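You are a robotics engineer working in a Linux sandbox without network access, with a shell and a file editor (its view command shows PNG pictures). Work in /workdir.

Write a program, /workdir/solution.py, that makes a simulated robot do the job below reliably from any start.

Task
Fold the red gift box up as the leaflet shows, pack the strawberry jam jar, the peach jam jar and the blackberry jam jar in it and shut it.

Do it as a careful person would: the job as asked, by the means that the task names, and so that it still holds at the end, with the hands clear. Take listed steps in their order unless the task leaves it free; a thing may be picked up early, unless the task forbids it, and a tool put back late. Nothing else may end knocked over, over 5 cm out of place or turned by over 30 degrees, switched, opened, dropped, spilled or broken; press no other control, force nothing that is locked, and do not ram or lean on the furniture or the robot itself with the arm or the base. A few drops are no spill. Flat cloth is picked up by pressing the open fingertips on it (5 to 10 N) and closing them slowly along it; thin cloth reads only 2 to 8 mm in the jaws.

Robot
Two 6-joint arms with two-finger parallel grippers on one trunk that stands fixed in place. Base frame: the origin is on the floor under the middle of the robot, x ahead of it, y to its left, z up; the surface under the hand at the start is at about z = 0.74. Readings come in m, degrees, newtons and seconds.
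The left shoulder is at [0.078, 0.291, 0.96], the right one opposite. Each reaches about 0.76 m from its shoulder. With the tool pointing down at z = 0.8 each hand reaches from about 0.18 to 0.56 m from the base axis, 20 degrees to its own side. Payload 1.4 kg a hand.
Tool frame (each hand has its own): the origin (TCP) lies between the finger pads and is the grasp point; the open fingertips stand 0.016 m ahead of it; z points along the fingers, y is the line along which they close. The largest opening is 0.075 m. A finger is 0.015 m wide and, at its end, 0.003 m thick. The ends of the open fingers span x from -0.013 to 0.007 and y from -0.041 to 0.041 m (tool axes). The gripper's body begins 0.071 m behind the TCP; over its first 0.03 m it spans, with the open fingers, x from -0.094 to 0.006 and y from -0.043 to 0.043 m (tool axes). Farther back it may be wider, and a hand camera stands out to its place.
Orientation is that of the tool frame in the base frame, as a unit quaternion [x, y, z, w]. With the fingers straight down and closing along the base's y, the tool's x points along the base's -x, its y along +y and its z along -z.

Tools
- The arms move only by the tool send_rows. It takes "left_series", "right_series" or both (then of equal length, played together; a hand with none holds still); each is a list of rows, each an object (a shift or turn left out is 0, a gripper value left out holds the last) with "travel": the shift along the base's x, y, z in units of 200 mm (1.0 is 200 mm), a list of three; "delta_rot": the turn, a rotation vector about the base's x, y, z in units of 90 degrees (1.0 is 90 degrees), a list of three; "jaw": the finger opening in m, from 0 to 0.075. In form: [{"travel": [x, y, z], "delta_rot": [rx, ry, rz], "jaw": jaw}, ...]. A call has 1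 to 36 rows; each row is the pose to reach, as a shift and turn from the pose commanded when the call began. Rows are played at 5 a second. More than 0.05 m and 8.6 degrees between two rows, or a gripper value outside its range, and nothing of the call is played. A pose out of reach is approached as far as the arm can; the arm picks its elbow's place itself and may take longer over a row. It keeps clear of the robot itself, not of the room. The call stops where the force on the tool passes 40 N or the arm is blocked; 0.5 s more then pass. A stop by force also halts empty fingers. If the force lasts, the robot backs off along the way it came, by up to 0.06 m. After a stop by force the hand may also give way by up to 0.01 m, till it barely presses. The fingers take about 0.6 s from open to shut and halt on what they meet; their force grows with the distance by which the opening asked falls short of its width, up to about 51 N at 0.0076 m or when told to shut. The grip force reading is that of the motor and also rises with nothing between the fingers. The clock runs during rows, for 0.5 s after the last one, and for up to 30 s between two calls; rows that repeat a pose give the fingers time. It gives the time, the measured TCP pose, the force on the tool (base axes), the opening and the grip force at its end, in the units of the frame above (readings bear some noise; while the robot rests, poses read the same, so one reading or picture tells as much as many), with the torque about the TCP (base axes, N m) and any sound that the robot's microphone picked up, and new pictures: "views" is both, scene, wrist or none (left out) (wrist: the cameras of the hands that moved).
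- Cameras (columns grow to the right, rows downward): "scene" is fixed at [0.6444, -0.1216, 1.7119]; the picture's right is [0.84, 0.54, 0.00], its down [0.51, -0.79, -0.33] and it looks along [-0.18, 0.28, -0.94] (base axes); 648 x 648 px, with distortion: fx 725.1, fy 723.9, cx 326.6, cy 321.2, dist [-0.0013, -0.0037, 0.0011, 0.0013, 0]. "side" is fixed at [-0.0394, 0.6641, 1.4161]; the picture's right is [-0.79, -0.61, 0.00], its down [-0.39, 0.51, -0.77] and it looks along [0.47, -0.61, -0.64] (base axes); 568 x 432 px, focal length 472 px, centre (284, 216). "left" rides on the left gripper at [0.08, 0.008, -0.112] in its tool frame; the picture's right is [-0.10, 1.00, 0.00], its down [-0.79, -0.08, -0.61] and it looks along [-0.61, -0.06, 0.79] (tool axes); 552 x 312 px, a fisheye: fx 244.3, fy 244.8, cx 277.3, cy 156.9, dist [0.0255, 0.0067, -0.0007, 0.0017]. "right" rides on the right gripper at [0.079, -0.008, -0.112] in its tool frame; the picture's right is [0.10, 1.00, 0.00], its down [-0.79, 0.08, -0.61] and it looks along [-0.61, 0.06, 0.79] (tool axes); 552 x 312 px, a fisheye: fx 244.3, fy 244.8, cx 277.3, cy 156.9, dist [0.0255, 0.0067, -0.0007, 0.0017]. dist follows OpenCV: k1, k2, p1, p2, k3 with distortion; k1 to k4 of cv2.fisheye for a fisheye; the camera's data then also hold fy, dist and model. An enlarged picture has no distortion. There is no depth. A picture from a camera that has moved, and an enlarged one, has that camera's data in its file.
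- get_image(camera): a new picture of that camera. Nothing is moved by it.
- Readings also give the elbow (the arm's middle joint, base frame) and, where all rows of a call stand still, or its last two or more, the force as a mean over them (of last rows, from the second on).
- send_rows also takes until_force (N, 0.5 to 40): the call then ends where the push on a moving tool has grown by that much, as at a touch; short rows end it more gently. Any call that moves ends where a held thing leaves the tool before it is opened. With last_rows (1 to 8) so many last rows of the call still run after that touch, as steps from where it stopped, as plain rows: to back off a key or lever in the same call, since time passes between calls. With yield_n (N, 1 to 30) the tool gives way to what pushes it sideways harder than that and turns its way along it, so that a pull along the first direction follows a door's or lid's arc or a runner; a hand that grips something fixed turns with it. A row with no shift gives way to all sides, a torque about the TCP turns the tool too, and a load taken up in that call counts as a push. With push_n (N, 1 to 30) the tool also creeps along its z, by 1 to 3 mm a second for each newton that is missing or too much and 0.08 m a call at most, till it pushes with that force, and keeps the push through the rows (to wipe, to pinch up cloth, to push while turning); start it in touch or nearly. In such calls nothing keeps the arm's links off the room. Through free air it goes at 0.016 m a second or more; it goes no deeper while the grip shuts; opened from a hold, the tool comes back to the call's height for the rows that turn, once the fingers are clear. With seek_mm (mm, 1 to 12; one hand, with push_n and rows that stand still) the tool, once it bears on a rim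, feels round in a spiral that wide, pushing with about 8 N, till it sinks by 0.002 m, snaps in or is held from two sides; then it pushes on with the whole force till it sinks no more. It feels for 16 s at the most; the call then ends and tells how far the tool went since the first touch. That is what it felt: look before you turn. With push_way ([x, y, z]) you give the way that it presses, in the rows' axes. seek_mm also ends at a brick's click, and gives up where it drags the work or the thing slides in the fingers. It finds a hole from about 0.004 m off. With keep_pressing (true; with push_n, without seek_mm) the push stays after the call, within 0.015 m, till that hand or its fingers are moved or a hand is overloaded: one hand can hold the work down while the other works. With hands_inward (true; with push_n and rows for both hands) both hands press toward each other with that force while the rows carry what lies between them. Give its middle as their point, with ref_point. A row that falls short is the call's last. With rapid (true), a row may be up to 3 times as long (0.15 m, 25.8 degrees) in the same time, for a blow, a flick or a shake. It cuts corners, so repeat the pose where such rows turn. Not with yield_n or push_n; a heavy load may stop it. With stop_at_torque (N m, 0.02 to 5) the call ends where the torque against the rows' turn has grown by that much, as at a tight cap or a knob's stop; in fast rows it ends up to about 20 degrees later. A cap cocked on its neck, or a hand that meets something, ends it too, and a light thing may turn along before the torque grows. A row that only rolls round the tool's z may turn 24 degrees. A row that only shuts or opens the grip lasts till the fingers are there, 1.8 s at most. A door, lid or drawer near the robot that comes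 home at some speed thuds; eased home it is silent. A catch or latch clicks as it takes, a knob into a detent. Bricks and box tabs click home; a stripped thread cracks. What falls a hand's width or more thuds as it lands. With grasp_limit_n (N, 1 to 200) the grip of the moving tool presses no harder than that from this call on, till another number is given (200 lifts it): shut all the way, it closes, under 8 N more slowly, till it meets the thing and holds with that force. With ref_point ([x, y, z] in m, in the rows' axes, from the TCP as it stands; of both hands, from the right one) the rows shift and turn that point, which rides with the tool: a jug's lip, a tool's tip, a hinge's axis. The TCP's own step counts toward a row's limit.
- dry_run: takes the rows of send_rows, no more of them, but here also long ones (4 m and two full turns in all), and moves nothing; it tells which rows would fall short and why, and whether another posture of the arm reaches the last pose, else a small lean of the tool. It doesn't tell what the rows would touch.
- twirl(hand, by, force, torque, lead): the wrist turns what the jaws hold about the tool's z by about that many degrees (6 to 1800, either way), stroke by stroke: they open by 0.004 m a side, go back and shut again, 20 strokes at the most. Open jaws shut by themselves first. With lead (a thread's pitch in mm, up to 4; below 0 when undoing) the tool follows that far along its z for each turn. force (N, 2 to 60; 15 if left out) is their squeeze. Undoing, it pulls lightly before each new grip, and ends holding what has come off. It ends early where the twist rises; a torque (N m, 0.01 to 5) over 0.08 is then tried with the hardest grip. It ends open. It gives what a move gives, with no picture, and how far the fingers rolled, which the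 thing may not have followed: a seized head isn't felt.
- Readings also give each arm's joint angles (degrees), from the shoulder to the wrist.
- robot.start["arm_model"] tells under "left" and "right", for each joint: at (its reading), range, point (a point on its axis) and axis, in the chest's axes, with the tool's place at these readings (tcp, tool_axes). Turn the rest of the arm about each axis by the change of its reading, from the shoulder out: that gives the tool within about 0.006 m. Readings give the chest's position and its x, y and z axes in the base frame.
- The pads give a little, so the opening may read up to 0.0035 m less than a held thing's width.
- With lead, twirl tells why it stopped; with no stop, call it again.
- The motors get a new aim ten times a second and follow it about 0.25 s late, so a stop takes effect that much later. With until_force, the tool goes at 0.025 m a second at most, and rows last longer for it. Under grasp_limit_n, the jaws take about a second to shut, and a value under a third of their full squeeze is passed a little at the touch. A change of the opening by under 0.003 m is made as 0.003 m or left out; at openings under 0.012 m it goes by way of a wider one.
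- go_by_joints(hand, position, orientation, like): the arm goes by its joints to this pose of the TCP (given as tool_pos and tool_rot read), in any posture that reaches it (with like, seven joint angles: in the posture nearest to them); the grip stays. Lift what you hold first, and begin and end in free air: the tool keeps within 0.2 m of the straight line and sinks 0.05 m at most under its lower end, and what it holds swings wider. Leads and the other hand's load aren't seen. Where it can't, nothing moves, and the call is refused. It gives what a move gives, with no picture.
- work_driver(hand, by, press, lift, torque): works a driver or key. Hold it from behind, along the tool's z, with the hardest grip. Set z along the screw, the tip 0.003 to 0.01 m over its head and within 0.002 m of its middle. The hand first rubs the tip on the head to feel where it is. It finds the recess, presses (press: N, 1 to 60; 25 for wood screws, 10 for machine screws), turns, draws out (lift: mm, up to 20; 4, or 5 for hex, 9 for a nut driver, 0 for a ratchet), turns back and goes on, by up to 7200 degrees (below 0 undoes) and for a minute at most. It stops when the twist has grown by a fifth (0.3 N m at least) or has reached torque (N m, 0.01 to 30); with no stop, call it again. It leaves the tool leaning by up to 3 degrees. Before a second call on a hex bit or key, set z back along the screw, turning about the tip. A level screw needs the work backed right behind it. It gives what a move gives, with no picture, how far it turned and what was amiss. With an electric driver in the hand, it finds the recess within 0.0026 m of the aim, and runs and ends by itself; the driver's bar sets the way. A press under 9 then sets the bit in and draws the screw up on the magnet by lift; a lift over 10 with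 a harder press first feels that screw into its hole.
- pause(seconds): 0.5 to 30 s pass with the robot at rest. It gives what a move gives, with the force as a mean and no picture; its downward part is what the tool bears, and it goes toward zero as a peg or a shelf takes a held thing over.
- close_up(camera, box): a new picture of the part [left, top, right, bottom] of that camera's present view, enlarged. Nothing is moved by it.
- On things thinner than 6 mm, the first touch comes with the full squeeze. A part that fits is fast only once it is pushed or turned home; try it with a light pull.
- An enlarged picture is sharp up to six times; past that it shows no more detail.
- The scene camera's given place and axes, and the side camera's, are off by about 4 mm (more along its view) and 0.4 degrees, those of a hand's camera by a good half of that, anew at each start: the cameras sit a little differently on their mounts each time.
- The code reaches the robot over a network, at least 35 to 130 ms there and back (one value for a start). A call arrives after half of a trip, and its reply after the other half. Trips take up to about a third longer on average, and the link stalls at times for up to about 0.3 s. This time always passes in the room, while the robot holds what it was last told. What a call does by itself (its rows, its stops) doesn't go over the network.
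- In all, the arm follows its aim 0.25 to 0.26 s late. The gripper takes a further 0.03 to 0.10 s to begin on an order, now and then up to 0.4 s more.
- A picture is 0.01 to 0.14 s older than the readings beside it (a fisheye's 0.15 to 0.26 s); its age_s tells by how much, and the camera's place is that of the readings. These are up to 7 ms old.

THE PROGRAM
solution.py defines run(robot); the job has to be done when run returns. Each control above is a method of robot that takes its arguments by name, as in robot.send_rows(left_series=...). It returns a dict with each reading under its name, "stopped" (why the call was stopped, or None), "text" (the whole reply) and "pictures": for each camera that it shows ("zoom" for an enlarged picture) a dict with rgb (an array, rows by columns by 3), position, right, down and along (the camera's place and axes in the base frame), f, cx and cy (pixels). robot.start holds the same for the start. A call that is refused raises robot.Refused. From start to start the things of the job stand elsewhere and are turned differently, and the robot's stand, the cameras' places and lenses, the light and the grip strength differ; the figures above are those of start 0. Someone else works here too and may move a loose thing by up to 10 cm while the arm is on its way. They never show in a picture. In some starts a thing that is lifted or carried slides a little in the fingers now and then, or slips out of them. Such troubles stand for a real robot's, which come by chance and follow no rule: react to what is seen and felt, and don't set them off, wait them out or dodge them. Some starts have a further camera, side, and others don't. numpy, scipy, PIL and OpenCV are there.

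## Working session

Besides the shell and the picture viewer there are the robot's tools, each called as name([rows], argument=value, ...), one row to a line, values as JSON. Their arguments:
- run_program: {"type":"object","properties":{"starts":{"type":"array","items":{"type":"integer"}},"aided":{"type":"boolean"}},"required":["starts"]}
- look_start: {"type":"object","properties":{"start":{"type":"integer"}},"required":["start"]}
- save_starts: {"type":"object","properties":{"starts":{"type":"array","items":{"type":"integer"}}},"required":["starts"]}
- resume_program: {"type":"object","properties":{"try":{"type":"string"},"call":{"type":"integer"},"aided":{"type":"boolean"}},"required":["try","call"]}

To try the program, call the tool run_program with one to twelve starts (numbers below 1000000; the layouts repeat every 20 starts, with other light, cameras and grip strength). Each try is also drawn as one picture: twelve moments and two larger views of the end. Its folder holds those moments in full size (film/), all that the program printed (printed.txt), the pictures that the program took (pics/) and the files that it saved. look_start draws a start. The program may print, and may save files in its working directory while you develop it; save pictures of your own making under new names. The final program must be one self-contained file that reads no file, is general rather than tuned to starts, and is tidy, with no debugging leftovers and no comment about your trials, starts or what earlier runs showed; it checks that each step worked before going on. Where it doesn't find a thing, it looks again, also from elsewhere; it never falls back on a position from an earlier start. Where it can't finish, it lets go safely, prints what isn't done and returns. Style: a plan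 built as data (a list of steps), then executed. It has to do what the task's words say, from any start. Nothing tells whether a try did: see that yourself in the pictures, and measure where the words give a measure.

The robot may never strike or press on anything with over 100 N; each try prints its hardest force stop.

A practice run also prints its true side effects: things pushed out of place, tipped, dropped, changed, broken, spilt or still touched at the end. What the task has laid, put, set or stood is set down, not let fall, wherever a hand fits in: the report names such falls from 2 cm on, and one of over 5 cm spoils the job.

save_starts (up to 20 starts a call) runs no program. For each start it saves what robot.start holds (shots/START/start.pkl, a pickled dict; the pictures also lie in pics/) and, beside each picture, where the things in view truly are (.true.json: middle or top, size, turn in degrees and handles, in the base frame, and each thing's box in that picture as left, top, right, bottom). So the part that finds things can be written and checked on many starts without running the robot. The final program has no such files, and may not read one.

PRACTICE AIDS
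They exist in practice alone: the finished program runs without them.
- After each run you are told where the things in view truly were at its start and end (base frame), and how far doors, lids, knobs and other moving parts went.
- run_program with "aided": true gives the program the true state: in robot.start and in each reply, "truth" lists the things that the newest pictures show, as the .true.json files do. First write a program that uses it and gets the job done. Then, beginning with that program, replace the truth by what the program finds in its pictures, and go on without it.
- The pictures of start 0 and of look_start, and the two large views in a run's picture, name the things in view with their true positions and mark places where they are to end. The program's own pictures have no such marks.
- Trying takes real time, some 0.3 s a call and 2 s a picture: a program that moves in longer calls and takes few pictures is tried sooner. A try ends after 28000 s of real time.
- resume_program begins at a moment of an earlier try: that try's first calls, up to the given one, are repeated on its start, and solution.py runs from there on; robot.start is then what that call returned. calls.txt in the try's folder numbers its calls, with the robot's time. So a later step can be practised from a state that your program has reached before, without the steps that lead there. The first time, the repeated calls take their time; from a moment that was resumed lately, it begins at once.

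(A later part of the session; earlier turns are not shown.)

```bash
cd /workdir; cat dev/lib.py dev/box.py
```

```text
import numpy as np, cv2, pickle
from scipy.spatial.transform import Rotation as Rot
from scipy.optimize import least_squares
np.set_printoptions(precision=4,suppress=True,linewidth=200)
TABLE=0.74
def unit(v):
    v=np.asarray(v,float); return v/np.linalg.norm(v)
def rot(axis,deg):
    a=np.radians(deg); x,y,z=axis
    K=np.array([[0,-z,y],[z,0,-x],[-y,x,0.]])
    return np.eye(3)+np.sin(a)*K+(1-np.cos(a))*K@K
def pose(R=np.eye(3),p=(0,0,0)):
    T=np.eye(4); T[:3,:3]=R; T[:3,3]=p; return T
def apply(T,X):
    return np.asarray(X,float)@T[:3,:3].T+T[:3,3]
inv=np.linalg.inv
def rvec(R): return Rot.from_matrix(R).as_rotvec()
def rmat(v): return Rot.from_rotvec(v).as_matrix()
class Chain:
    def __init__(s,start,side):
        m=start['arm_model'][side]; k=[0,1,3,4,5,6]
        C=np.array(start['chest axes']).T; c=np.array(start['chest position'])
        s.q0=np.array(m['at'])[k]; s.lim=np.array(m['range'])[k]
        s.pt=np.array(m['point'])[k]@C.T+c; s.ax=np.array([unit(C@a) for a in np.array(m['axis'])[k]])
        s.T0=pose(Rot.from_matrix(C@np.array(m['tool_axes']).T).as_matrix(),C@m['tcp']+c)
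    def fk(s,q,full=False):
        R=np.eye(3); p=np.zeros(3); P=[];A=[]
        for pt,ax,d in zip(s.pt,s.ax,q-s.q0):
            P.append(R@pt+p); A.append(R@ax)
            Q=rot(ax,d); p=p+R@(pt-Q@pt); R=R@Q
        T=pose(R,p)@s.T0
        return (T,np.array(P),np.array(A)) if full else T
    def jac(s,q):
        T,P,A=s.fk(q,True)
        return T,np.vstack([np.cross(A,T[:3,3]-P).T,A.T])
    def ik(s,G,q=None,n=40):
        q=np.array(s.q0 if q is None else q,float)
        W=np.array([1,1,1,.2,.2,.2])
        for _ in range(n):
            T,J=s.jac(q); e=np.r_[G[:3,3]-T[:3,3],rvec(G[:3,:3]@T[:3,:3].T)]*W
            if np.linalg.norm(e)<2e-5: break
            J=J*W[:,None]; d=np.degrees(np.linalg.solve(J.T@J+1e-5*np.eye(6),J.T@e))
            q=np.clip(q+d*min(1,25/max(abs(d))),s.lim[:,0],s.lim[:,1])
        return q,np.linalg.norm(e)
    def posture(s,G):
        """closed-form joint angles for a tool pose; None out of reach"""
        up=np.array([0,0,1.]); r0=np.cross(s.ax[1],up); r0*=np.sign(r0@(s.pt[3]-s.pt[0])); n0=np.cross(up,r0); z0=s.T0[:3,2]
        W0=s.pt[5]+s.ax[5]*((s.pt[4]-s.pt[5])@s.ax[5]); W=apply(G@inv(s.T0),W0); z=G[:3,2]
        plane=lambda v,r:complex(v@r,-v[2])
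        r=unit((W-s.pt[0])*[1,1,0]); n=np.cross(up,r)
        a,b,w=(plane(v,r0) for v in (s.pt[2]-s.pt[1],s.pt[3]-s.pt[2],W0-s.pt[3]))
        hand=plane(z,r)/abs(plane(z,r))*abs(w); D=plane(W-s.pt[0],r)-plane(s.pt[1]-s.pt[0],r0)-hand
        k=(abs(a)**2+abs(D)**2-abs(b)**2)/(2*abs(a)*abs(D))
        if abs(k)>=1: return None
        A=D/abs(D)*abs(a)*np.exp(-1j*np.arccos(k)); t=np.angle([A/a,(D-A)/b,hand/w])
        d=np.degrees([np.arctan2(r@n0,r@r0),t[0],t[1]-t[0],t[2]-t[1],np.arcsin(z0@n0)-np.arcsin(np.clip(z@n,-1,1)),0])
        sign=np.sign((s.ax*[up,n0,n0,n0,np.cross(W0-s.pt[3],n0)*-1,z0]).sum(1)); d*=sign
        X=s.fk(s.q0+d)[:3,:3].T@G[:3,:3]; d[5]=sign[5]*np.degrees(np.arctan2(X[1,0],X[0,0]))
        mid=s.lim.mean(1); return (s.q0+d-mid+180)%360-180+mid
    def margin(s,q): return -99 if q is None else min((q-s.lim[:,0]).min(),(s.lim[:,1]-q).min())
def tool(z,x):
    z=unit(z); x=unit(np.asarray(x,float)-z*(z@x)); return np.c_[x,np.cross(z,x),z]
def readT(r,side): return pose(Rot.from_quat(r[side+'_tool_rot']).as_matrix(),r[side+'_tool_pos'])
def readq(r,side): return np.array(r[side+'_joint angles'])[[0,1,3,4,5,6]]
def camT(p): return pose(Rot.from_matrix(np.c_[p['right'],p['down'],p['along']]).as_matrix(),p['position'])
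def project(p,X,T=None):
    T=camT(p) if T is None else T
    d=(np.atleast_2d(X)-T[:3,3])@T[:3,:3]; k=p.get('dist')
    if p.get('model')=='fisheye':
        r=np.hypot(d[:,0],d[:,1])+1e-12; t=np.arctan2(r,d[:,2]); t2=t*t
        xy=d[:,:2]*(t*(1+t2*(k[0]+t2*(k[1]+t2*(k[2]+t2*k[3]))))/r)[:,None]
    else:
        xy=d[:,:2]/np.maximum(d[:,2:],1e-3)
        if k is not None:
            x,y=xy.T; r2=np.minimum(x*x+y*y,2); g=1+r2*(k[0]+r2*k[1])
            xy=np.c_[x*g+2*k[2]*x*y+k[3]*(r2+2*x*x),y*g+k[2]*(r2+2*y*y)+2*k[3]*x*y]
    return xy*[p['f'],p.get('fy',p['f'])]+[p['cx'],p['cy']]
HALF=np.array([(0,245.2),(52.4,245.2),(61.3,243.6),(68.3,238.8),(73,231.8),(74.6,223),(74.6,194.6),(80,194.4),(80,187.2),(127.9,170.2),(127.9,145.2),(120,134.5),(112,125.5),(103.5,117.8),(95.5,112.2),(87,108.6),(80,107.2),(80,104.7),(87.6,104.6),(87.8,102.2),(104.6,101.1),(129.4,86.5),(129.4,53.9),(125.4,49.8),(88,49.8),(88,47),(90.7,46.8),(96,47.8),(149.3,47.8),(149.3,43.7),(155.7,43.7),(211,40.7),(211,10),(214,8.2),(214,-8.2),(211,-10),(211,-40.7),(155.7,-43.7),(149.3,-43.7),(149.3,-47.8),(96,-47.8),(90.7,-46.8),(88,-47),(88,-49.8),(125.4,-49.8),(129.4,-53.9),(129.4,-86.5),(104.6,-101.1),(87.8,-102.2),(87.6,-104.2),(11,-104.2),(9.3,-99),(5.4,-95),(0,-93.4)])/1000
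OUT=np.vstack([HALF,(HALF*[-1,1])[-2:0:-1]])
def boxT(truth):
    b=[t for t in truth if t['name']=='red gift box'][0]
    return pose(rot((0,0,1),b['yaw']),[b['centre'][0],b['centre'][1],TABLE])
def angles(truth):
    return {t['name'][13:]:t['now'] for t in truth if 'now' in t}
def between(A,B,t):
    return pose(rmat(t*rvec(B[:3,:3]@A[:3,:3].T))@A[:3,:3],A[:3,3]+t*(B[:3,3]-A[:3,3]))
def steps(A,B,v=0.03,w=7):
    n=int(np.ceil(max(np.linalg.norm(B[:3,3]-A[:3,3])/v,np.degrees(np.linalg.norm(rvec(B[:3,:3]@A[:3,:3].T)))/w,1e-6)))
    return [between(A,B,(i+1)/n) for i in range(n)]
def row(C,T,jaw=None):
    r={'travel':list((T[:3,3]-C[:3,3])/0.2),'delta_rot':list(rvec(T[:3,:3]@C[:3,:3].T)/(np.pi/2))}
    if jaw is not None: r['jaw']=float(jaw)
    return r
def strip(r): return {k:v for k,v in r.items() if k!='pictures'}
def outline_samples(step=0.004,z=0.0012):
    P=[];D=[]
    for a,b in zip(OUT,np.roll(OUT,-1,0)):
        L=np.linalg.norm(b-a)
        if L<0.007: continue
        n=max(1,int((L-0.003)/step))
        for t in (np.arange(n)+0.5)/n:
            X=a+(b-a)*(0.0015+t*(L-0.003))/L
            if 0.044<abs(X[1])<0.052 and 0.085<abs(X[0])<0.131: continue
            P.append([*X,z]); D.append([*(b-a)/L,0])
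    return np.array(P),np.array(D)
def twist(x): return pose(rmat(x[3:6]),x[:3])
def gauss_newton(f,x,scale,prior,n=5,x0=0):
    x=np.array(x,float); prior=np.asarray(prior,float)
    for _ in range(n):
        r=f(x); J=np.array([(f(x+d)-r)/1e-5 for d in np.eye(len(x))*1e-5]).T
        w=1/(1+(r/scale)**2)/scale**2
        H=J.T@(J*w[:,None])+np.diag(prior**-2)
        x=x-np.linalg.solve(H,J.T@(w*r)+(x-x0)/prior**2)
    return x,f(x),inv(H)
def gravity(T,P,A):
    c=np.array([(P[1]+P[2])/2,(P[2]+P[3])/2,(P[3]+P[4])/2,P[5],apply(T,[-0.035,0,-0.11])]); m=np.array([1.47,0.98,0.47,0.4,0.7])*9.81
    out=np.zeros(6)
    for j in range(1,6):
        s=(m[j-1:,None]*(c[j-1:]-P[j])).sum(0); out[j]=A[j][1]*s[0]-A[j][0]*s[1]
    return out
def both(half): return half+[(-x,y) for x,y in half[::-1] if x]
def ends(half): return half+[(x,-y) for x,y in half[::-1]]
EAR=[(87.4,49.8),(125.4,49.8),(129.4,53.9),(129.4,86.5),(104.6,101.1),(87.4,102.2)]
# name: parent, a point of the crease, its axis, outline in the flat blank (mm)
PANELS={'base':(None,(0,0),(1,0),both([(90.7,-46.6),(90.7,46.6)])),
 'front':('base',(0,-46.6),(-1,0),both([(0,-93.4),(5.4,-95),(9.3,-99),(11,-104.2),(87.5,-104.2),(87.5,-46.6)])),
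 'back':('base',(0,46.6),(1,0),both([(87.5,46.6),(87.5,104.4)])),
 'lid':('back',(0,104.4),(1,0),both([(80,104.4),(80,194.6)])),
 'tuck':('lid',(0,194.6),(1,0),both([(74.6,194.6),(74.6,223),(73,231.8),(68.3,238.8),(61.3,243.6),(52.4,245.2)]))}
for e,s in (('L',-1),('R',1)):
    for n,parent,x,outline in (('ear_f','front',87.4,[(x,-y) for x,y in EAR]),('ear_b','back',87.4,EAR),
        ('wing','lid',79.4,[(79.4,107.2),(87,108.6),(95.5,112.2),(103.5,117.8),(112,125.5),(120,134.5),(127.9,145.2),(127.9,170.2),(79.4,187.3)]),
        ('outer','base',90.7,ends([(90.7,46.8),(96,47.8),(149.2,47.8)])),('top','outer'+e,149.2,ends([(149.2,43.7),(155.7,43.7)])),
        ('inner','top'+e,155.7,ends([(155.7,43.7),(211,40.7),(211,10),(214,8.2)]))):
        PANELS[n+e]=(parent,(s*x,0),(0,-s),[(s*a,b) for a,b in outline])
def frames(ang,B=np.eye(4)):
    F={}
    for n,(parent,p,ax,_) in PANELS.items():
        R=rot((*ax,0),ang.get(n,0)); p=np.array([*p,1.5])/1000
        F[n]=F.get(parent,B)@pose(R,p-R@p)
    return F
def polygon(n): return np.array([(*p,1.5) for p in PANELS[n][3]])/1000
TN={'front wall':'front','back wall':'back','lid':'lid','tuck flap':'tuck'}
for e,w in (('L','left'),('R','right')):
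    TN.update({f'{w} front ear':'ear_f'+e,f'{w} back ear':'ear_b'+e,f'{w} lid wing':'wing'+e,f'{w} outer wall':'outer'+e,f'{w} wall top':'top'+e,f'{w} inner wall':'inner'+e})
def line(*pts,step=6):
    return np.vstack([np.linspace(a,b,int(np.linalg.norm(np.subtract(b,a))/step)+2) for a,b in zip(pts,pts[1:])])
def hand_points(gap):
    g=gap*500; P=[]
    for s in (-1,1):
        for prof in ([(16,0),(-15,0),(-32,2),(-50,4),(-68,4)],[(16,2.5),(-10,7),(-32,18),(-50,27),(-68,27)]):
            back=[-6,-38 if prof[1][0]==-15 else -32,-55,-94,-94]
            for t in np.linspace(0,1,7):
                P.append(line(*[(6+t*(b-6),s*(g+w),z) for (z,w),b in zip(prof,back)]))
    for z in (-64,-86): P.append(line((6,44,z),(6,-44,z),(-94,-44,z),(-94,44,z),(6,44,z)))
    for a in np.arange(0,6.28,0.5): P.append(line((-44+29*np.cos(a),29*np.sin(a),-86),(-44+29*np.cos(a),29*np.sin(a),-200),step=12))
    P.append(line((-15,0,-123),(75,0,-123)))
    P.append(np.array([(85+x,y,-121+z) for x,z in ((15,0),(-15,0),(0,15),(0,-15)) for y in (-19,0,19)]))
    return np.vstack(P)/1000
def clearance(X,ang,B,skip=()):
    out={'table':(X[:,2]-TABLE).min()}
    for n,T in frames(ang,B).items():
        if n in skip: continue
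        Y=apply(inv(T),X); poly=polygon(n)[:,:2]; a=poly; d=np.roll(poly,-1,0)-a; v=Y[:,None,:2]-a
        t=np.clip((v*d).sum(2)/(d*d).sum(1),0,1); e=np.linalg.norm(v-t[...,None]*d,axis=2).min(1)
        inside=(((v[...,1]>0)!=(v[...,1]>d[:,1]))&(v[...,0]<d[:,0]*v[...,1]/np.where(d[:,1]==0,1e-9,d[:,1]))).sum(1)%2==1
        out[n]=np.hypot(np.where(inside,0,e),Y[:,2]-0.0015).min()-0.0015
    return out
```

```bash
cd /workdir; cat dev/arm.py dev/head.py dev/prim.py dev/dry.py dev/mk.sh
```

```text
PRIOR=np.r_[[.008]*3,[.02]*3,[.035]*6,np.radians([.08,.1,.8,.8,.8]),np.radians([.15]*6),[.002]*3,[.015]*3]
KP=np.array([80,80,80,10,10,10.])
TIP=np.array([0,0,0.016]); FREE=np.zeros(6)
class Arm:
    def __init__(s,start,side):
        s.side=side; s.ch=Chain(start,side); s.cal=np.zeros(len(PRIOR)); s.cmd=readT(start,side); s.q=readq(start,side); s.dir=np.zeros(6)
        s.mount=inv(s.cmd)@camT(start['pictures'][side]); s.jaw=0.075; s.W=FREE; s.goal=s.q.copy(); s.bias=np.zeros(6)
    def true(s,q,d=None,cal=None,W=FREE):
        c=s.cal if cal is None else cal; d=s.dir if d is None else d
        g=gravity(*s.ch.fk(q,True))-[0,8,5,0,0,0]
        if W.any(): g=g-s.ch.jac(q)[1].T@W
        T=s.ch.fk(q+np.degrees(c[6:12]+np.r_[0,c[12:17]*g[1:]]+c[17:23]*d))
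        o=pose(p=s.ch.pt[0])
        return o@twist(c[:6])@inv(o)@T@twist(c[23:29])
    def solve(s,G,q,d=None,W=FREE):
        for _ in range(3):
            q,e=s.ch.ik(G@inv(s.true(q,d,W=W))@s.ch.fk(q),q)
        return q,e
    def band(s,q,tau=0):
        g=abs(gravity(*s.ch.fk(q,True))-tau)
        return np.array([.35,.1,.1,.43,.54,.68])+g*[0,.125,.185,.78,.9,.7]
    def command(s,q,d,W):
        tau=s.ch.jac(q)[1].T@W
        return s.ch.fk(q+d*s.band(q,tau)+s.bias+np.degrees(tau/KP))
    def plan(s,poses):
        q=s.goal; d=s.dir.copy(); out=[]
        for G,W in poses:
            n,e=s.solve(G,q,d,W)
            if e>1e-3: print('IK miss',s.side,e,n); raise SystemError('ik')
            d=np.clip(d+(n-q)/0.12,-1,1); q=n
            out.append((s.command(q,d,W),q,d,W))
        return out
    def update(s,r):
        s.q=s.ch.ik(readT(r,s.side),readq(r,s.side),4)[0]
    @property
    def T(s): return s.true(s.q,W=s.W)
    @property
    def aim(s): return s.true(s.goal,W=s.W)
def at(tip,R,pt=TIP): return pose(R,np.asarray(tip)-R@pt)
def lean(toward,tilt,cam):
    h=unit([toward[0],toward[1],0]); Q=rot(np.cross(h,(0,0,1)),tilt)
    return Q@tool((0,0,-1),[cam[0],cam[1],0])
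class Ctl:
    def __init__(s,robot,start):
        s.moved=[]; s.robot=robot; s.arm={h:Arm(start,h) for h in ('left','right')}; s.last=robot.start
    def travel(s,h,G,jaw={},**kw):
        a=s.arm[h]; q=a.ch.posture(G); assert a.ch.margin(q)>0,q
        q=a.solve(G,q)[0]; n=int(abs(q-a.goal).max()/5)+1; a.bias=np.zeros(6)
        return s.move({h:[a.true(a.goal+(q-a.goal)*(i+1)/n) for i in range(n-1)]+[G]},jaw,v=0.04,w=7.5,**kw)
    def servo(s,h,n=5,tol=0.0008):
        a=s.arm[h]
        for k in range(n):
            e=a.goal-a.q; D=inv(a.aim)@a.T
            if np.linalg.norm(apply(D,TIP)-TIP)<tol and np.linalg.norm(rvec(D[:3,:3]))<tol/0.12: break
            off=abs(e)>0.06; same=e*a.dir>0
            a.bias=np.clip(a.bias+e*(off&same),-1,1); a.dir=np.where(off,np.sign(e),a.dir)
            s.play({h:[(a.command(a.goal,a.dir,a.W),a.goal,a.dir,a.W)]*2})
    def move(s,paths,jaw={},v=0.02,w=5,settle=2,**kw):
        P={}
        for h,path in paths.items():
            a=s.arm[h]; T=a.aim; seq=[]; W0=a.W
            for G in path:
                G,W=G if isinstance(G,tuple) else (G,FREE)
                S=steps(T,G,v,w); S+=[G]*(int(np.linalg.norm((W-W0)[:3])/2.5)-len(S))
                seq+=[(X,W0+(W-W0)*(i+1)/len(S)) for i,X in enumerate(S)]; T=G; W0=W
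            P[h]=seq
        n=max(map(len,P.values()))+settle
        P={h:s.arm[h].plan(seq+[seq[-1]]*(n-len(seq))) for h,seq in P.items()}
        for h in jaw: s.arm[h].jaw=jaw[h]
        return s.play(P,**kw)
    def play(s,P,**kw):
        rows={h:[] for h in P}; C={h:s.arm[h].cmd for h in P}
        for now in zip(*P.values()):
            k=max(len(steps(C[h],x[0],0.045,8)) for h,x in zip(P,now))
            for h,x in zip(P,now):
                rows[h]+=[(between(C[h],x[0],(j+1)/k),*x[1:]) for j in range(k)]; C[h]=x[0]
        P=rows; n=len(P[h])
        for i in range(0,n,36):
            r=s.robot.send_rows(**{h+'_series':[row(s.arm[h].cmd,T,s.arm[h].jaw) for T,*_ in P[h][i:i+36]] for h in P},**kw)
            for h in P:
                a=s.arm[h]; a.cmd,a.goal,a.dir,a.W=P[h][i:i+36][-1]
            for a in s.arm.values(): a.update(r)
            odd=[k for k in r if 'out of reach' in k]
            if r['stopped'] or odd: print('ODD',r['stopped'],[r[k] for k in odd]); raise SystemError('odd')
        s.last=r; s.moved=list(P)
        return r
class S: pass
def setup(robot):
    global c,L,R,rb
    rb=robot; c=Ctl(robot,pickle.load(open('/workdir/shots/10/start.pkl','rb'))); cal=pickle.load(open('/workdir/dev/cal10.pkl','rb'))
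    for h in cal: c.arm[h].cal=cal[h]
    L,R=c.arm['left'],c.arm['right']; S.ang={n:0 for n in PANELS}; S.k=0; S.B=None
    if robot.start['clock']>0:
        import os; f=key(robot.start); f=f if os.path.exists(f) else '/workdir/dev/state/%.1f.pkl'%robot.start['clock']
        st=pickle.load(open(f,'rb'))
        for h in c.arm: c.arm[h].__dict__.update(st[h])
        S.ang=st['ang']; S.B=st['B']
    else: see(robot.start['truth']); S.B=S.now
def key(r): return '/workdir/dev/state/%.1f_%.0f.pkl'%(r['clock'],sum(r['left_joint angles'])+sum(r['right_joint angles']))
def mark(n=''):
    r=rb.pause(seconds=0.5); c.last=r
    for a in c.arm.values(): a.update(r)
    st={h:{k:v for k,v in a.__dict__.items() if k!='ch'} for h,a in c.arm.items()}; st.update(ang=S.ang,B=S.B)
    pickle.dump(st,open(key(r),'wb')); print('MARK',n,'clock',r['clock'])
def see(t):
    S.ang.update({TN[k]:v for k,v in angles(t).items()})
    b=[x for x in t if x['name']=='red gift box']
    if b: S.now=boxT(t); S.z=(round((b[0]['centre'][2]-TABLE)*1e3),b[0]['tilt'])
def P(x,y,z,o,F=None,pt=TIP):
    T=at(apply(S.B,np.array([x,y,z])/1000),S.B[:3,:3]@o,pt)
    if F is None: return T
    F=S.B[:3,:3]@np.array(F,float); return T,np.r_[F,np.cross(T[:3,:3]@pt,F)]
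def rep(n,pic=None,pt=TIP,sync=False):
    r=c.last; old=dict(S.ang)
    for cam in (pic or '').split():
        r2=rb.get_image(camera=cam); cv2.imwrite(f'p{S.k:02d}_{n}_{cam}.png',r2['pictures'][cam]['rgb'][:,:,::-1]); see(r2['truth'])
    if not pic: see(r['truth'])
    S.k+=1; D=inv(S.B)@S.now; i=lambda v:','.join('%.0f'%x for x in v)
    print(n,*[f"{h[0]}({i(apply(inv(S.now)@c.arm[h].T,pt if h==c.moved[0] else TIP)*1e3)}) F({i(S.B[:3,:3].T@r[h+'_wrist_force'])}) g{r[h+'_finger_gap']*1e3:.1f}" for h in c.moved],*[f'{k}={v:.1f}' for k,v in S.ang.items() if abs(v-old.get(k,0))>0.4],'box',i([*D[:2,3]*1e3,np.degrees(np.arctan2(D[1,0],D[0,0])),*S.z]),r.get('sound') or r.get('heard') or '')
    if sync: S.B=S.now
def zoom(n,h,pt,half=26):
    p=rb.start['pictures'].get(h) or pickle.load(open('/workdir/shots/10/start.pkl','rb'))['pictures'][h]; u=project(p,pt,c.arm[h].mount)[0]
    if hasattr(rb,'close_up'):
        z=rb.close_up(camera=h,box=[int(u[0]-half),int(u[1]-half),int(u[0]+half),int(u[1]+half)])['pictures']['zoom']
        cv2.imwrite(f'z{S.k:02d}_{n}.png',z['rgb'][:,:,::-1])
def check(h,G,gap,ang=None,skip=()):
    a=c.arm[h]; G=G[0] if isinstance(G,tuple) else G; q=a.ch.posture(G); e=a.ch.margin(q)<0
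    d=clearance(apply(G,hand_points(gap)),S.ang if ang is None else ang,S.B,skip)
    print('  check',h,q is not None and q.round(),'MISS' if e>1e-3 else '',{k:round(v*1e3) for k,v in d.items() if v<0.012},'xmin %.2f'%apply(G,hand_points(gap))[:,0].min())

from scipy.spatial.distance import cdist
def body(h,G,gap):
    a=c.arm[h]; q=a.ch.posture(G)
    if q is None: return None
    T,J,A=a.ch.fk(q,True); H=apply(G,hand_points(gap)[::2]); K=np.vstack([np.linspace(u,v,8) for u,v in zip([J[1],J[2],J[3],J[4]],[J[2],J[3],J[4],J[5]])])
    return np.vstack([H,K]),np.r_[np.zeros(len(H)),np.full(len(K),0.04)],q
def audit(h,path,gap,other=None,angs=None,skip=()):
    o='left' if h=='right' else 'right'; O=body(o,c.arm[o].aim if other is None else other[0],c.arm[o].jaw if other is None else other[1]); w={}
    for i,G in enumerate(path):
        G=G[0] if isinstance(G,tuple) else G; g=gap[i] if np.ndim(gap) else gap; b=body(h,G,g)
        if b is None: print('  check',h,i,'unreachable'); continue
        X,r,q=b; d=clearance(X[r==0],{**S.ang,**(angs[i] if angs else {})},S.B,skip); d['joints']=c.arm[h].ch.margin(q)/1e3
        d['arms']=(cdist(X,O[0])-r[:,None]-O[1]).min(); d['mount']=(np.hypot(np.maximum(X[:,0]-0.15,0),np.maximum(X[:,2]-0.93,0))-r)[:-32].min()
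        for k,v in d.items():
            if v<w.get(k,(1,))[0]: w[k]=(v,i)
    print('  check',h,{k:(round(v*1e3),i) for k,(v,i) in w.items() if v<0.008 or k in('arms','joints','mount')})
def run(robot):
    setup(robot)
    try: main()
    except SystemError: print('ABORT')
def fpt(o,d,gap,out=0):
    """tool point at the tip of the finger that lies toward box direction d"""
    return np.array([0,np.sign(o[:,1]@[d[0],d[1],0])*(gap/2+out),0.016])
def local(h,pt,panel):
    return (apply(inv(frames(S.ang,S.now)[panel])@c.arm[h].T,pt)*1e3).round(1)
def Q(h,xy,out,cam,gap,roll,panel,squeeze=10,press=15,w=3,l0=-3.2,pics=False):
    """finger 1's pad at xy; finger 2 toward out"""
    a=c.arm[h]; o=lambda ln:lean(out,ln,cam); inn=-np.array(out); pt=fpt(o(0),inn,gap); Fz=(0,0,-press)
    z=lambda n:pics and zoom(n,h,fpt(o(0),out,c.last[h+'_finger_gap']),18)
    c.move({h:[P(*xy,8,o(l0),pt=pt)]},jaw={h:gap},v=0.02); c.servo(h)
    G=P(*xy,4,o(l0),pt=pt)
    c.move({h:[G,(G,P(*xy,4,o(l0),Fz,pt*[1,l0>-1,1])[1])]},v=0.002); rep('press',pt=pt); z('press')
    c.move({h:[(a.aim,a.W)]},jaw={h:0},settle=4,grasp_limit_n=7)
    c.move({h:[(a.aim,a.W)]},jaw={h:0},settle=2,grasp_limit_n=squeeze)
    pt=fpt(o(0),inn,c.last[h+'_finger_gap']); rep('squeeze',pt=pt); xy=apply(inv(S.B)@a.T,pt)[:2]*1e3; z('sq')
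    for r in roll:
        g=c.last[h+'_finger_gap']
        c.move({h:[P(*xy,4+2*np.sin(np.radians(r)),o(r),Fz,pt)]},w=w); rep(f"roll{r} S{c.last[h+'_grasp_force']}",pt=pt); z(f'r{r}')
        if c.last[h+'_finger_gap']<g-0.008: break
    pt=fpt(o(0),inn,0.075)
    c.move({h:[P(*xy,8,o(r),pt=pt)]},jaw={h:0.075},settle=4,v=0.003); rep('open',pt=pt,sync=True)
    return o,pt,xy
def hold(h,xy,toward,tilt,cam,gap=0.05,press=15,via=80):
    o=lean(toward,tilt,cam); z=4+6*np.sin(np.radians(tilt))
    c.travel(h,P(*xy,via,o),{h:gap}); c.move({h:[P(*xy,z+4,o)]}); c.move({h:[P(*xy,z,o),P(*xy,z,o,(0,0,-press))]},v=0.003)
def on(panel,xyz,ang):
    T=frames({**S.ang,**ang})[panel]; return apply(T,np.array(xyz)/1000)*1e3,T[:3,2]
def face(panel,ang):
    """hinge point, direction along the panel (away from hinge), inner normal: box frame, mm"""
    _,p,ax,_=PANELS[panel]; T=frames({**S.ang,**ang})[panel]
    return apply(T,np.array([*p,1.5])/1000)*1e3,T[:3,:3]@np.cross((0,0,1),(*ax,0)),T[:3,2]
def hook(e,u,n,o,lap):
    """fingertip place that bears on a panel with edge e; o tool axes"""
    d=-o[:,2]; k=np.cross(u,n); d=unit(d-k*(d@k))
    return e-1.5*n-lap*(d if d@n>0 else u)
# offline dry run of solution.py: ideal robot, catches IK and python errors.  usage: dry.py [clock]
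import sys,os,pickle,numpy as np,io,contextlib
os.chdir('/tmp'); G={}; exec(open('/workdir/solution.py').read(),G)
st=pickle.load(open('/workdir/shots/10/start.pkl','rb')); st['truth']=[dict(name='red gift box',centre=[0.349,0.135,0.741],yaw=-94,tilt=0)]
if len(sys.argv)>1:
    import glob; st['clock']=float(sys.argv[1]); f=sorted(glob.glob('/workdir/dev/state/%s[._]*pkl'%sys.argv[1]),key=os.path.getmtime)[-1]; k0=G['key']; G['key']=lambda r:f if r['clock']>0 else '/tmp/dry.pkl'
else: G['key']=lambda r:'/tmp/dry.pkl'
from scipy.spatial.transform import Rotation as Rot
class Rb:
    start=st; Refused=Exception; n=0
    def r(s):
        r=dict(st,stopped=None,clock=-1.0,truth=[])
        if not hasattr(G['S'],'now'): G['S'].now=G['S'].B; G['S'].z=(0,0)
        for h,a in G['c'].arm.items():
            T=a.ch.fk(a.goal); r[h+'_tool_pos']=T[:3,3]; r[h+'_tool_rot']=Rot.from_matrix(T[:3,:3]).as_quat(); r[h+'_joint angles']=np.insert(a.goal,2,0)
            if a.jaw>0: s.__dict__[h]=a.jaw
            r[h+'_finger_gap']=max(a.jaw,s.__dict__.get(h,0)-0.004 if s.__dict__.get(h,0)>0.055 else 0.002)
        return r
    def send_rows(s,**k): s.n+=1; return s.r()
    def pause(s,**k): return s.r()
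    def get_image(s,camera): return dict(pictures={camera:st['pictures'][camera]},truth=[])
G['Arm'].update=lambda s,r:setattr(s,'q',s.goal)
o=io.StringIO(); rb=Rb()
try:
    with contextlib.redirect_stdout(o): G['run'](rb)
    print('dry ok, calls',rb.n); print('\n'.join(l for l in o.getvalue().split('\n') if 'check' in l))
except BaseException as e:
    import traceback; print('\n'.join(o.getvalue().split('\n')[-4:])); print(traceback.format_exc()[-500:])
cd /workdir; cat dev/lib.py dev/box.py dev/arm.py dev/head.py dev/prim.py dev/$1.py > solution.py
```

```bash
cd /workdir; ls shots/10 shots/10/pics pics | head -60; cat dev/e10.py; echo ------; cat dev/e11.py; echo -----; cat dev/e12.py; cat dev/an/feas.py
```

```text
pics:

shots/10:
pics
start.pkl

shots/10/pics:
000_left.json
000_left.png
000_left.true.json
000_right.json
000_right.png
000_right.true.json
000_scene.json
000_scene.png
000_scene.true.json
000_side.json
000_side.png
000_side.true.json
def main():
    out=(-1,0); cam=(0,-1); h='left'
    c.travel(h,P(-180,25,80,lean(out,0,cam)))
    o,pt,xy=Q(h,(-152,25),out,cam,0.064,(15,30,45,55),'innerL')
    rb.pause(seconds=5); rep('wait','scene',sync=True)
    c.move({h:[P(-150,25,60,o(20),pt=pt)]})
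    def grip(a,r=35,z=1.5,F=None,rel=90):
        p,n=on('innerL',(-155.7-r,0,z),{'innerL':a,'topL':0,'outerL':0}); return P(*p,o(a-rel),F)
    a0=S.ang['innerL']+S.ang['topL']
    c.move({h:[P(-230,0,70,o(-50)),grip(40,60),grip(40)]},jaw={h:0.03},v=0.01); rep('straddle')
    c.move({h:[grip(40)]},jaw={h:0},grasp_limit_n=30,settle=5); rep('pinch','left',sync=True); mark()
    for a in (70,90,110,130,145):
        c.move({h:[grip(b,F=(0,0,-5)) for b in np.arange(S.ang['innerL']+5,a+4,5)]},w=4); rep(f'to{a}')
        top=S.ang['innerL']; a0=max(40,top-45)
        c.move({h:[grip(b) for b in np.arange(a,a0-1,-5)]},jaw={h:0.035},w=4); rep('rest',sync=True)
        c.move({h:[grip(max(40,S.ang['innerL']))]}); c.move({h:[grip(max(40,S.ang['innerL']))]},jaw={h:0},settle=5)
------
def main():
    out=(-1,0); cam=(0,-1); h='left'; o=lambda ln:lean(out,ln,cam)
    def grip(a,r=35,z=1.5,F=None,rel=90,pt=TIP):
        p,n=on('innerL',(-155.7-r,0,z),{'innerL':a,'topL':0,'outerL':0}); return P(*p,o(a-rel),F,pt)
    def fold(a): c.move({h:[grip(b,F=(0,0,-3)) for b in np.linspace(S.ang['innerL'],a,8)]},w=3); rep(f'to{a}',sync=True)
    def release(a):
        a=max(a,40)
        for g in (0.012,0.025,0.04): c.move({h:[grip(a)]},jaw={h:g},settle=3,grasp_limit_n=200)
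        rep('rest',sync=True)
    def regrip():
        c.move({h:[grip(max(40,S.ang['innerL']))]}); c.move({h:[grip(max(40,S.ang['innerL']))]},jaw={h:0},settle=5,grasp_limit_n=30)
    for seq in ((100,65),(145,100),(65,),(52,),(40,),(90,70),(120,85),(145,70)):
        for a in seq: fold(a)
        release(a); print('   =>',S.ang['innerL'],S.ang['topL']); regrip()
-----
def main():
    h='left'; out=(0,-1); g=0.04
    oh=lean((-1,0),30,(1,0)); H=P(50,15,7,oh)
    o=lambda ln:rot((1,0,0),-ln)@lean((1,0),25,(-1,0))
    path=[];angs=[]
    for a in [13]+list(range(20,171,10)):
        O=o(np.interp(a,[13,90,150],[-15,-10,-5])); p,u,n=face('front',{'front':a}); lap=np.interp(a,[13,40,90,140],[6,9,12,13])
        F=np.interp(a,[13,50,90,140],[3,2.5,1,0])*-u+n*np.interp(a,[13,150],[0.7,2.5])
        path.append(P(*hook(p+57.6*u+[-55,0,0],u,n,O,lap),O,F,fpt(O,out,g)+[-0.005,0,0]*np.array(0))); angs.append({'front':a})
    oh=lean((-1,0),30,(1,0)); H=P(60,30,7,oh)
    audit('right',[H],0.025,(path[-1][0],g)); audit(h,path,g,(H,0.025),angs)
    c.move({h:[pose(L.aim[:3,:3],L.aim[:3,3]+[0,0,0.06])]},jaw={h:g},grasp_limit_n=200); c.travel(h,pose(path[0][0][:3,:3],path[0][0][:3,3]+[0,0,0.06]))
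    hold('right',(60,30),(-1,0),30,(1,0),0.025,20); rep('hold')
    G=path[0][0]; d=S.B[:3,1]*-0.006
    c.move({h:[pose(G[:3,:3],G[:3,3]+d)]}); c.servo(h); pt=fpt(o(0),out,g); rep('ready',pt=pt)
    for i,G in enumerate(path):
        c.move({h:[G]},v=0.004); rep(str(angs[i]['front']),pt=pt)
        if angs[i]['front'] in (90,150): mark()
    c.move({h:[x[0] for x in path[::-1][:9]]},v=0.01); rep('back',pt=pt)
    c.move({h:[pose(L.aim[:3,:3],L.aim[:3,3]+[0,0,0.06])]}); rep('free','scene'); mark()
import sys; exec(open('/workdir/dev/lib.py').read()); exec(open('/workdir/dev/box.py').read()); exec(open('/workdir/dev/arm.py').read())
st=pickle.load(open('/workdir/shots/10/start.pkl','rb')); CH={h:Chain(st,h) for h in('left','right')}
print(CH['left'].lim.T, CH['left'].pt)
HP=np.array([(x,y,z) for x in(6,-94) for y in(-55,55) for z in(-68,-86)]+[(100,0,-121),(85,0,-136),(-73,0,-200),(-44,29,-200),(-44,-29,-200),(-15,0,-200)])/1000
def marg(h,G):
    q=CH[h].posture(G)
    if q is None: return -99
    T,J,A=CH[h].fk(q,True); X=np.vstack([apply(G,HP),J[3:]]); r=np.r_[np.zeros(len(HP)),[.04]*3]
    m=(np.hypot(np.maximum(X[:,0]-0.155,0),np.maximum(X[:,2]-0.91,0))-r).min()
    elbow=np.degrees(np.arccos(unit(J[2]-J[1])@unit(J[3]-J[2])))
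    return min(CH[h].margin(q),m*500,(elbow-15))
def ori(ax,ln,psi,side):
    """hinge axis ax (folding positive), lean ln about it, tilt psi; side: camera along +-ax"""
    ax=np.array([*ax,0.]); R=tool((0,0,-1),side*ax); R=rot(np.cross(side*ax,(0,0,1)),-psi)@R if 1 else R
    return rot(ax,ln)@R
def op(h,B,p,ax,leans,psis,r=35):
    best=(-99,)
    for side in(1,-1):
        for psi in psis:
            m=min(marg(h,B@at(np.array(p)/1000+r/1000*(rot((*ax,0),l)@[0,0,1]),ori(ax,l,psi,side))) for l in leans)
            best=max(best,(round(m),side,psi))
    return best
if __name__=='__main__':
  for name,h,p,ax,leans,psis,r in [('frontQ','left',(0,-75,0),(-1,0),(0,25,50),(0,),0),('frontPinch','left',(0,-46.6,0),(-1,0),(-45,0,55),(0,-15,15,-30,30),35),('tuckQ','left',(0,220,0),(1,0),(0,25,50),(0,),0),('tuckPinch','left',(0,194.6,0),(1,0),(-45,0,55),(0,-15,15,-30,30),32)]:
    print(name,h)
    for x,y in ((0.32,0.15),(0.36,0.2),(0.42,0.2),(0.42,0.3)):
        print(' ',x,y,*['%-14s'%(str(op(h,pose(rot((0,0,1),yaw),(x,y,0.74)),p,ax,leans,psis,r)).replace(' ','')) for yaw in(-90,-75,-60,-45,-30,-15,0)])
```

View /workdir/start0/pics/000_scene.png

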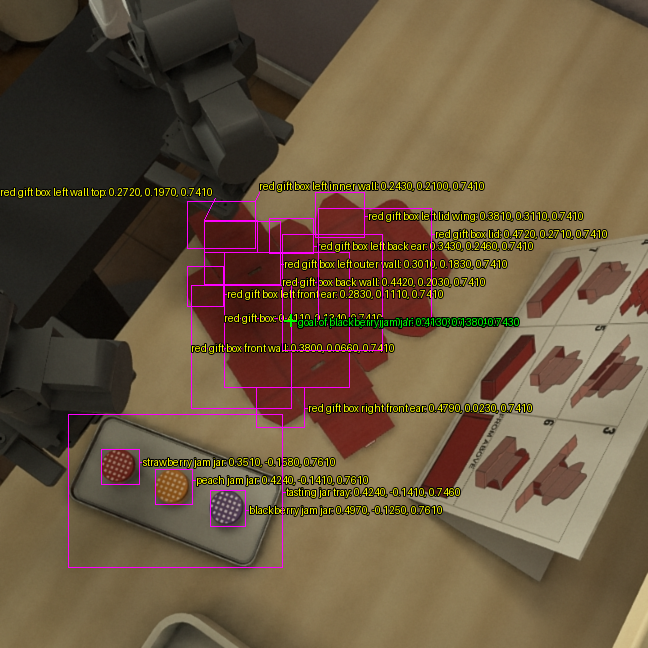

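```bash
cd /workdir; grep -l "112" dev/e*.py; ls runs/030_start10; cat runs/030_start10/printed.txt | tail -30; cat runs/032_start10/calls.txt | tail -3; ls runs/030_start10/*.py 2>/dev/null
```

```text
dev/e1.py
dev/e9.py
calls.txt
film
film.png
p05_upright_scene.png
p19_free_scene.png
pics
printed.txt
solution.py
opened l(-129,-0,17) F(1,4,0) g30.0 topL=5.0 innerL=147.4 box -2,-0,0,1,0 
upright l(-129,-0,17) F(1,4,0) g30.0 box -2,-0,0,2,0 
MARK  clock 63.7
push150 l(-128,-0,16) F(0,4,-0) g30.0 innerL=150.0 box 0,-0,0,1,0 
[3.8, -0.7, -0.3] [ 0.21 -0.3  -0.83  1.51 -0.2   0.52]
push160 l(-126,-0,12) F(-1,1,4) g30.0 topL=10.0 innerL=154.8 box 0,-0,0,1,0 
[1.2, 1.3, 4.3] [ 0.6   0.05 -0.95  1.43  0.15  0.49]
push165 l(-126,-0,11) F(-1,-1,5) g30.4 topL=12.2 box 0,-0,0,1,0 
[-1.0, 1.4, 4.9] [ 0.61  0.38 -0.93  1.07  0.04  0.61]
push170 l(-125,-0,10) F(-2,0,8) g30.4 topL=15.8 box 0,-0,0,1,0 
[0.4, 1.9, 7.5] [ 0.39  0.64 -0.88  0.81 -0.42  0.49]
push175 l(-125,-0,8) F(-1,-0,8) g30.4 topL=19.9 box 0,-0,0,1,0 
[0.0, 1.4, 8.0] [ 0.43  0.73 -0.7   0.43 -0.41  0.43]
push180 l(-124,-0,6) F(-2,1,9) g30.4 topL=25.7 box 0,-0,0,1,0 
[0.8, 1.7, 9.2] [ 0.37  0.75 -0.7   0.41 -0.4   0.36]
push185 l(-124,0,7) F(-2,-2,18) g30.4 box 0,-0,0,1,0 
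[-1.5, 2.0, 17.8] [ 0.35  0.87 -0.68  0.42 -0.42  0.34]
push175 l(-124,-1,6) F(0,0,2) g30.4 box 0,-0,0,1,0 
[0.0, -0.5, 2.5] [ 0.18  0.34 -0.66  0.64 -0.57  0.21]
push170 l(-124,-1,6) F(-0,-1,-0) g30.4 topL=24.5 box 0,-0,0,1,0 
[-1.4, 0.1, -0.5] [ 0.17 -0.11 -0.63  0.93 -0.39  0.27]
push165 l(-124,-1,7) F(1,-1,0) g30.4 topL=23.5 box 0,-0,0,1,0 
[-0.8, -1.0, 0.1] [ 0.14 -0.52 -0.59  1.19 -0.31  0.11]
push160 l(-124,-1,8) F(2,-0,-1) g30.0 topL=20.7 box 0,-0,0,1,0 
[-0.3, -1.8, -1.4] [ 0.02 -0.94 -0.39  1.18 -0.23  0.11]
push150 l(-126,-1,14) F(1,-1,-1) g30.0 topL=16.7 innerL=145.7 box -1,-0,0,1,0 
[-1.1, -1.3, -0.6] [ 0.04 -0.79 -0.62  1.39 -0.14  0.25]
push140 l(-130,-1,19) F(0,0,-2) g30.0 topL=15.5 innerL=134.5 box -1,-0,0,1,0 
[0.1, -0.5, -2.0] [ 0.07 -0.91 -0.46  1.11 -0.13  0.27]
free l(-133,3,72) F(0,-1,-1) g50.2 outerL=0.5 topL=12.0 innerL=92.5 box 2,0,1,1,0 
73 180.4 s send_rows
74 181.7 s send_rows
75 184.7 s send_rows
runs/030_start10/solution.py
```

```bash
cd /workdir; sed -n '/^def main/,$p' runs/030_start10/solution.py; head -12 runs/030_start10/printed.txt; sed -n '/^def main/,$p' runs/025_start10/solution.py; cat runs/025_start10/printed.txt | head -40
```

```text
def main():
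    out=(-1,0); cam=(0,-1); h='left'; o=lambda ln:lean(out,ln,cam)
    def grip(a,r=35,z=1.5,F=None,rel=90,pt=TIP):
        p,n=on('innerL',(-155.7-r,0,z),{'innerL':a,'topL':0,'outerL':0}); return P(*p,o(a-rel),F,pt)
    def fold(a): c.move({h:[grip(b,F=(0,0,-5)) for b in np.linspace(S.ang['innerL']+5,a,8)]},w=4); rep(f'to{a}',sync=True)
    fold(145)
    for g,rel in ((0.008,100),(0.014,112),(0.02,125),(0.03,145)):
        pt=fpt(o(0),out,g); c.move({h:[grip(148,z=0,pt=pt,rel=rel,F=(0,0,-5))]},jaw={h:g},grasp_limit_n=200); rep('opened',pt=pt)
    rep('upright','scene',pt=pt,sync=True); mark()
    for a in (150,160,165,170,175,180,185,175,170,165,160,150,140):
        c.move({h:[grip(min(a,178),z=0,rel=min(a,178),pt=pt,F=(0,0,-5 if a<181 else -15))]},v=0.002,settle=3); rep(f'push{a}',pt=pt); print(c.last['left_wrist_force'],(c.arm[h].goal-c.arm[h].q).round(2))
    c.move({h:[grip(a,z=0,rel=a,pt=pt,r=40) for a in (130,120,110)]+[grip(100,z=0,rel=100,pt=pt,r=70)]},jaw={h:0.05}); rep('free','scene')
to145 l(-124,-1,24) F(0,-3,8) g2.3 innerL=142.9 box 1,-1,0,2,0 
opened l(-124,-1,20) F(2,2,2) g7.9 topL=5.2 innerL=146.1 box -2,-0,0,2,0 
opened l(-123,-0,17) F(2,3,1) g14.5 topL=4.7 innerL=151.0 box -2,-0,0,1,0 
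opened l(-125,0,17) F(2,3,0) g20.1 topL=5.4 innerL=150.3 box -2,-0,0,1,0 
opened l(-129,-0,17) F(1,4,0) g30.0 topL=5.0 innerL=147.4 box -2,-0,0,1,0 
upright l(-129,-0,17) F(1,4,0) g30.0 box -2,-0,0,2,0 
MARK  clock 63.7
push150 l(-128,-0,16) F(0,4,-0) g30.0 innerL=150.0 box 0,-0,0,1,0 
[3.8, -0.7, -0.3] [ 0.21 -0.3  -0.83  1.51 -0.2   0.52]
push160 l(-126,-0,12) F(-1,1,4) g30.0 topL=10.0 innerL=154.8 box 0,-0,0,1,0 
[1.2, 1.3, 4.3] [ 0.6   0.05 -0.95  1.43  0.15  0.49]
push165 l(-126,-0,11) F(-1,-1,5) g30.4 topL=12.2 box 0,-0,0,1,0 
def main():
    c.travel('left',P(-60,-80,80,lean((0,-1),0,(-1,0))))
    Q('left',(-25,-42),(0,-1),(-1,0),0.068,(2,7,12,17,22,27),'front',pics=True)
    Q('left',(-25,-42),(0,-1),(-1,0),0.068,(10,20,28),'front',l0=0,pics=True)
    Q('left',(-25,-42),(0,-1),(-1,0),0.06,(14,28),'front',l0=0)
    mark()
press l(-25,-44,5) F(-1,2,20) g67.7 box -0,0,0,1,0 
squeeze l(-26,-49,3) F(-1,-0,20) g55.4 box 0,-4,0,2,0 
roll2 S9.4 l(-26,-49,4) F(-1,-4,15) g55.4 front=3.6 box 0,-4,0,1,0 
roll7 S9.5 l(-26,-49,4) F(-0,-4,17) g55.1 front=8.6 box 0,-4,0,1,0 
roll12 S9.4 l(-25,-49,4) F(0,-4,17) g55.1 front=13.3 box 0,-4,0,1,0 
roll17 S9.8 l(-26,-48,4) F(0,-4,17) g55.1 front=18.5 box 0,-4,0,1,0 
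roll22 S9.0 l(-25,-48,4) F(1,-3,16) g55.1 front=23.4 box 0,-4,0,1,0 
roll27 S6.7 l(-25,-48,5) F(-0,-4,17) g54.5 front=28.5 box 0,-4,0,1,0 
open l(-28,-53,6) F(-1,4,-2) g74.6 front=6.9 box 0,-4,0,2,0 
press l(-26,-42,4) F(-1,-0,15) g68.6 box -0,0,0,1,0 
squeeze l(-26,-45,4) F(-0,-1,15) g59.4 front=8.4 box -0,0,0,1,0 
roll10 S6.9 l(-25,-46,4) F(-1,-4,14) g56.4 front=18.6 box -0,1,0,1,0 
roll20 S12.3 l(-25,-47,4) F(-1,-5,14) g54.5 front=28.1 box -0,1,0,1,0 
roll28 S10.2 l(-24,-46,4) F(-1,-5,14) g54.1 front=35.9 box -0,1,0,1,0 
open l(-26,-48,11) F(-0,2,-2) g74.9 front=11.1 box 1,1,0,2,0 
press l(-23,-46,4) F(1,-0,14) g60.1 box 1,5,0,1,0 
squeeze l(-23,-47,4) F(0,0,14) g55.8 box 1,5,0,2,0 
roll14 S6.1 l(-22,-48,4) F(-1,-4,14) g55.4 front=24.7 box 1,5,0,1,0 
roll28 S8.3 l(-21,-47,5) F(-0,-6,15) g53.8 front=39.0 box 1,5,0,1,0 
open l(-23,-51,8) F(0,1,-2) g74.9 front=13.0 box 2,6,0,2,0 
MARK  clock 80.7
```

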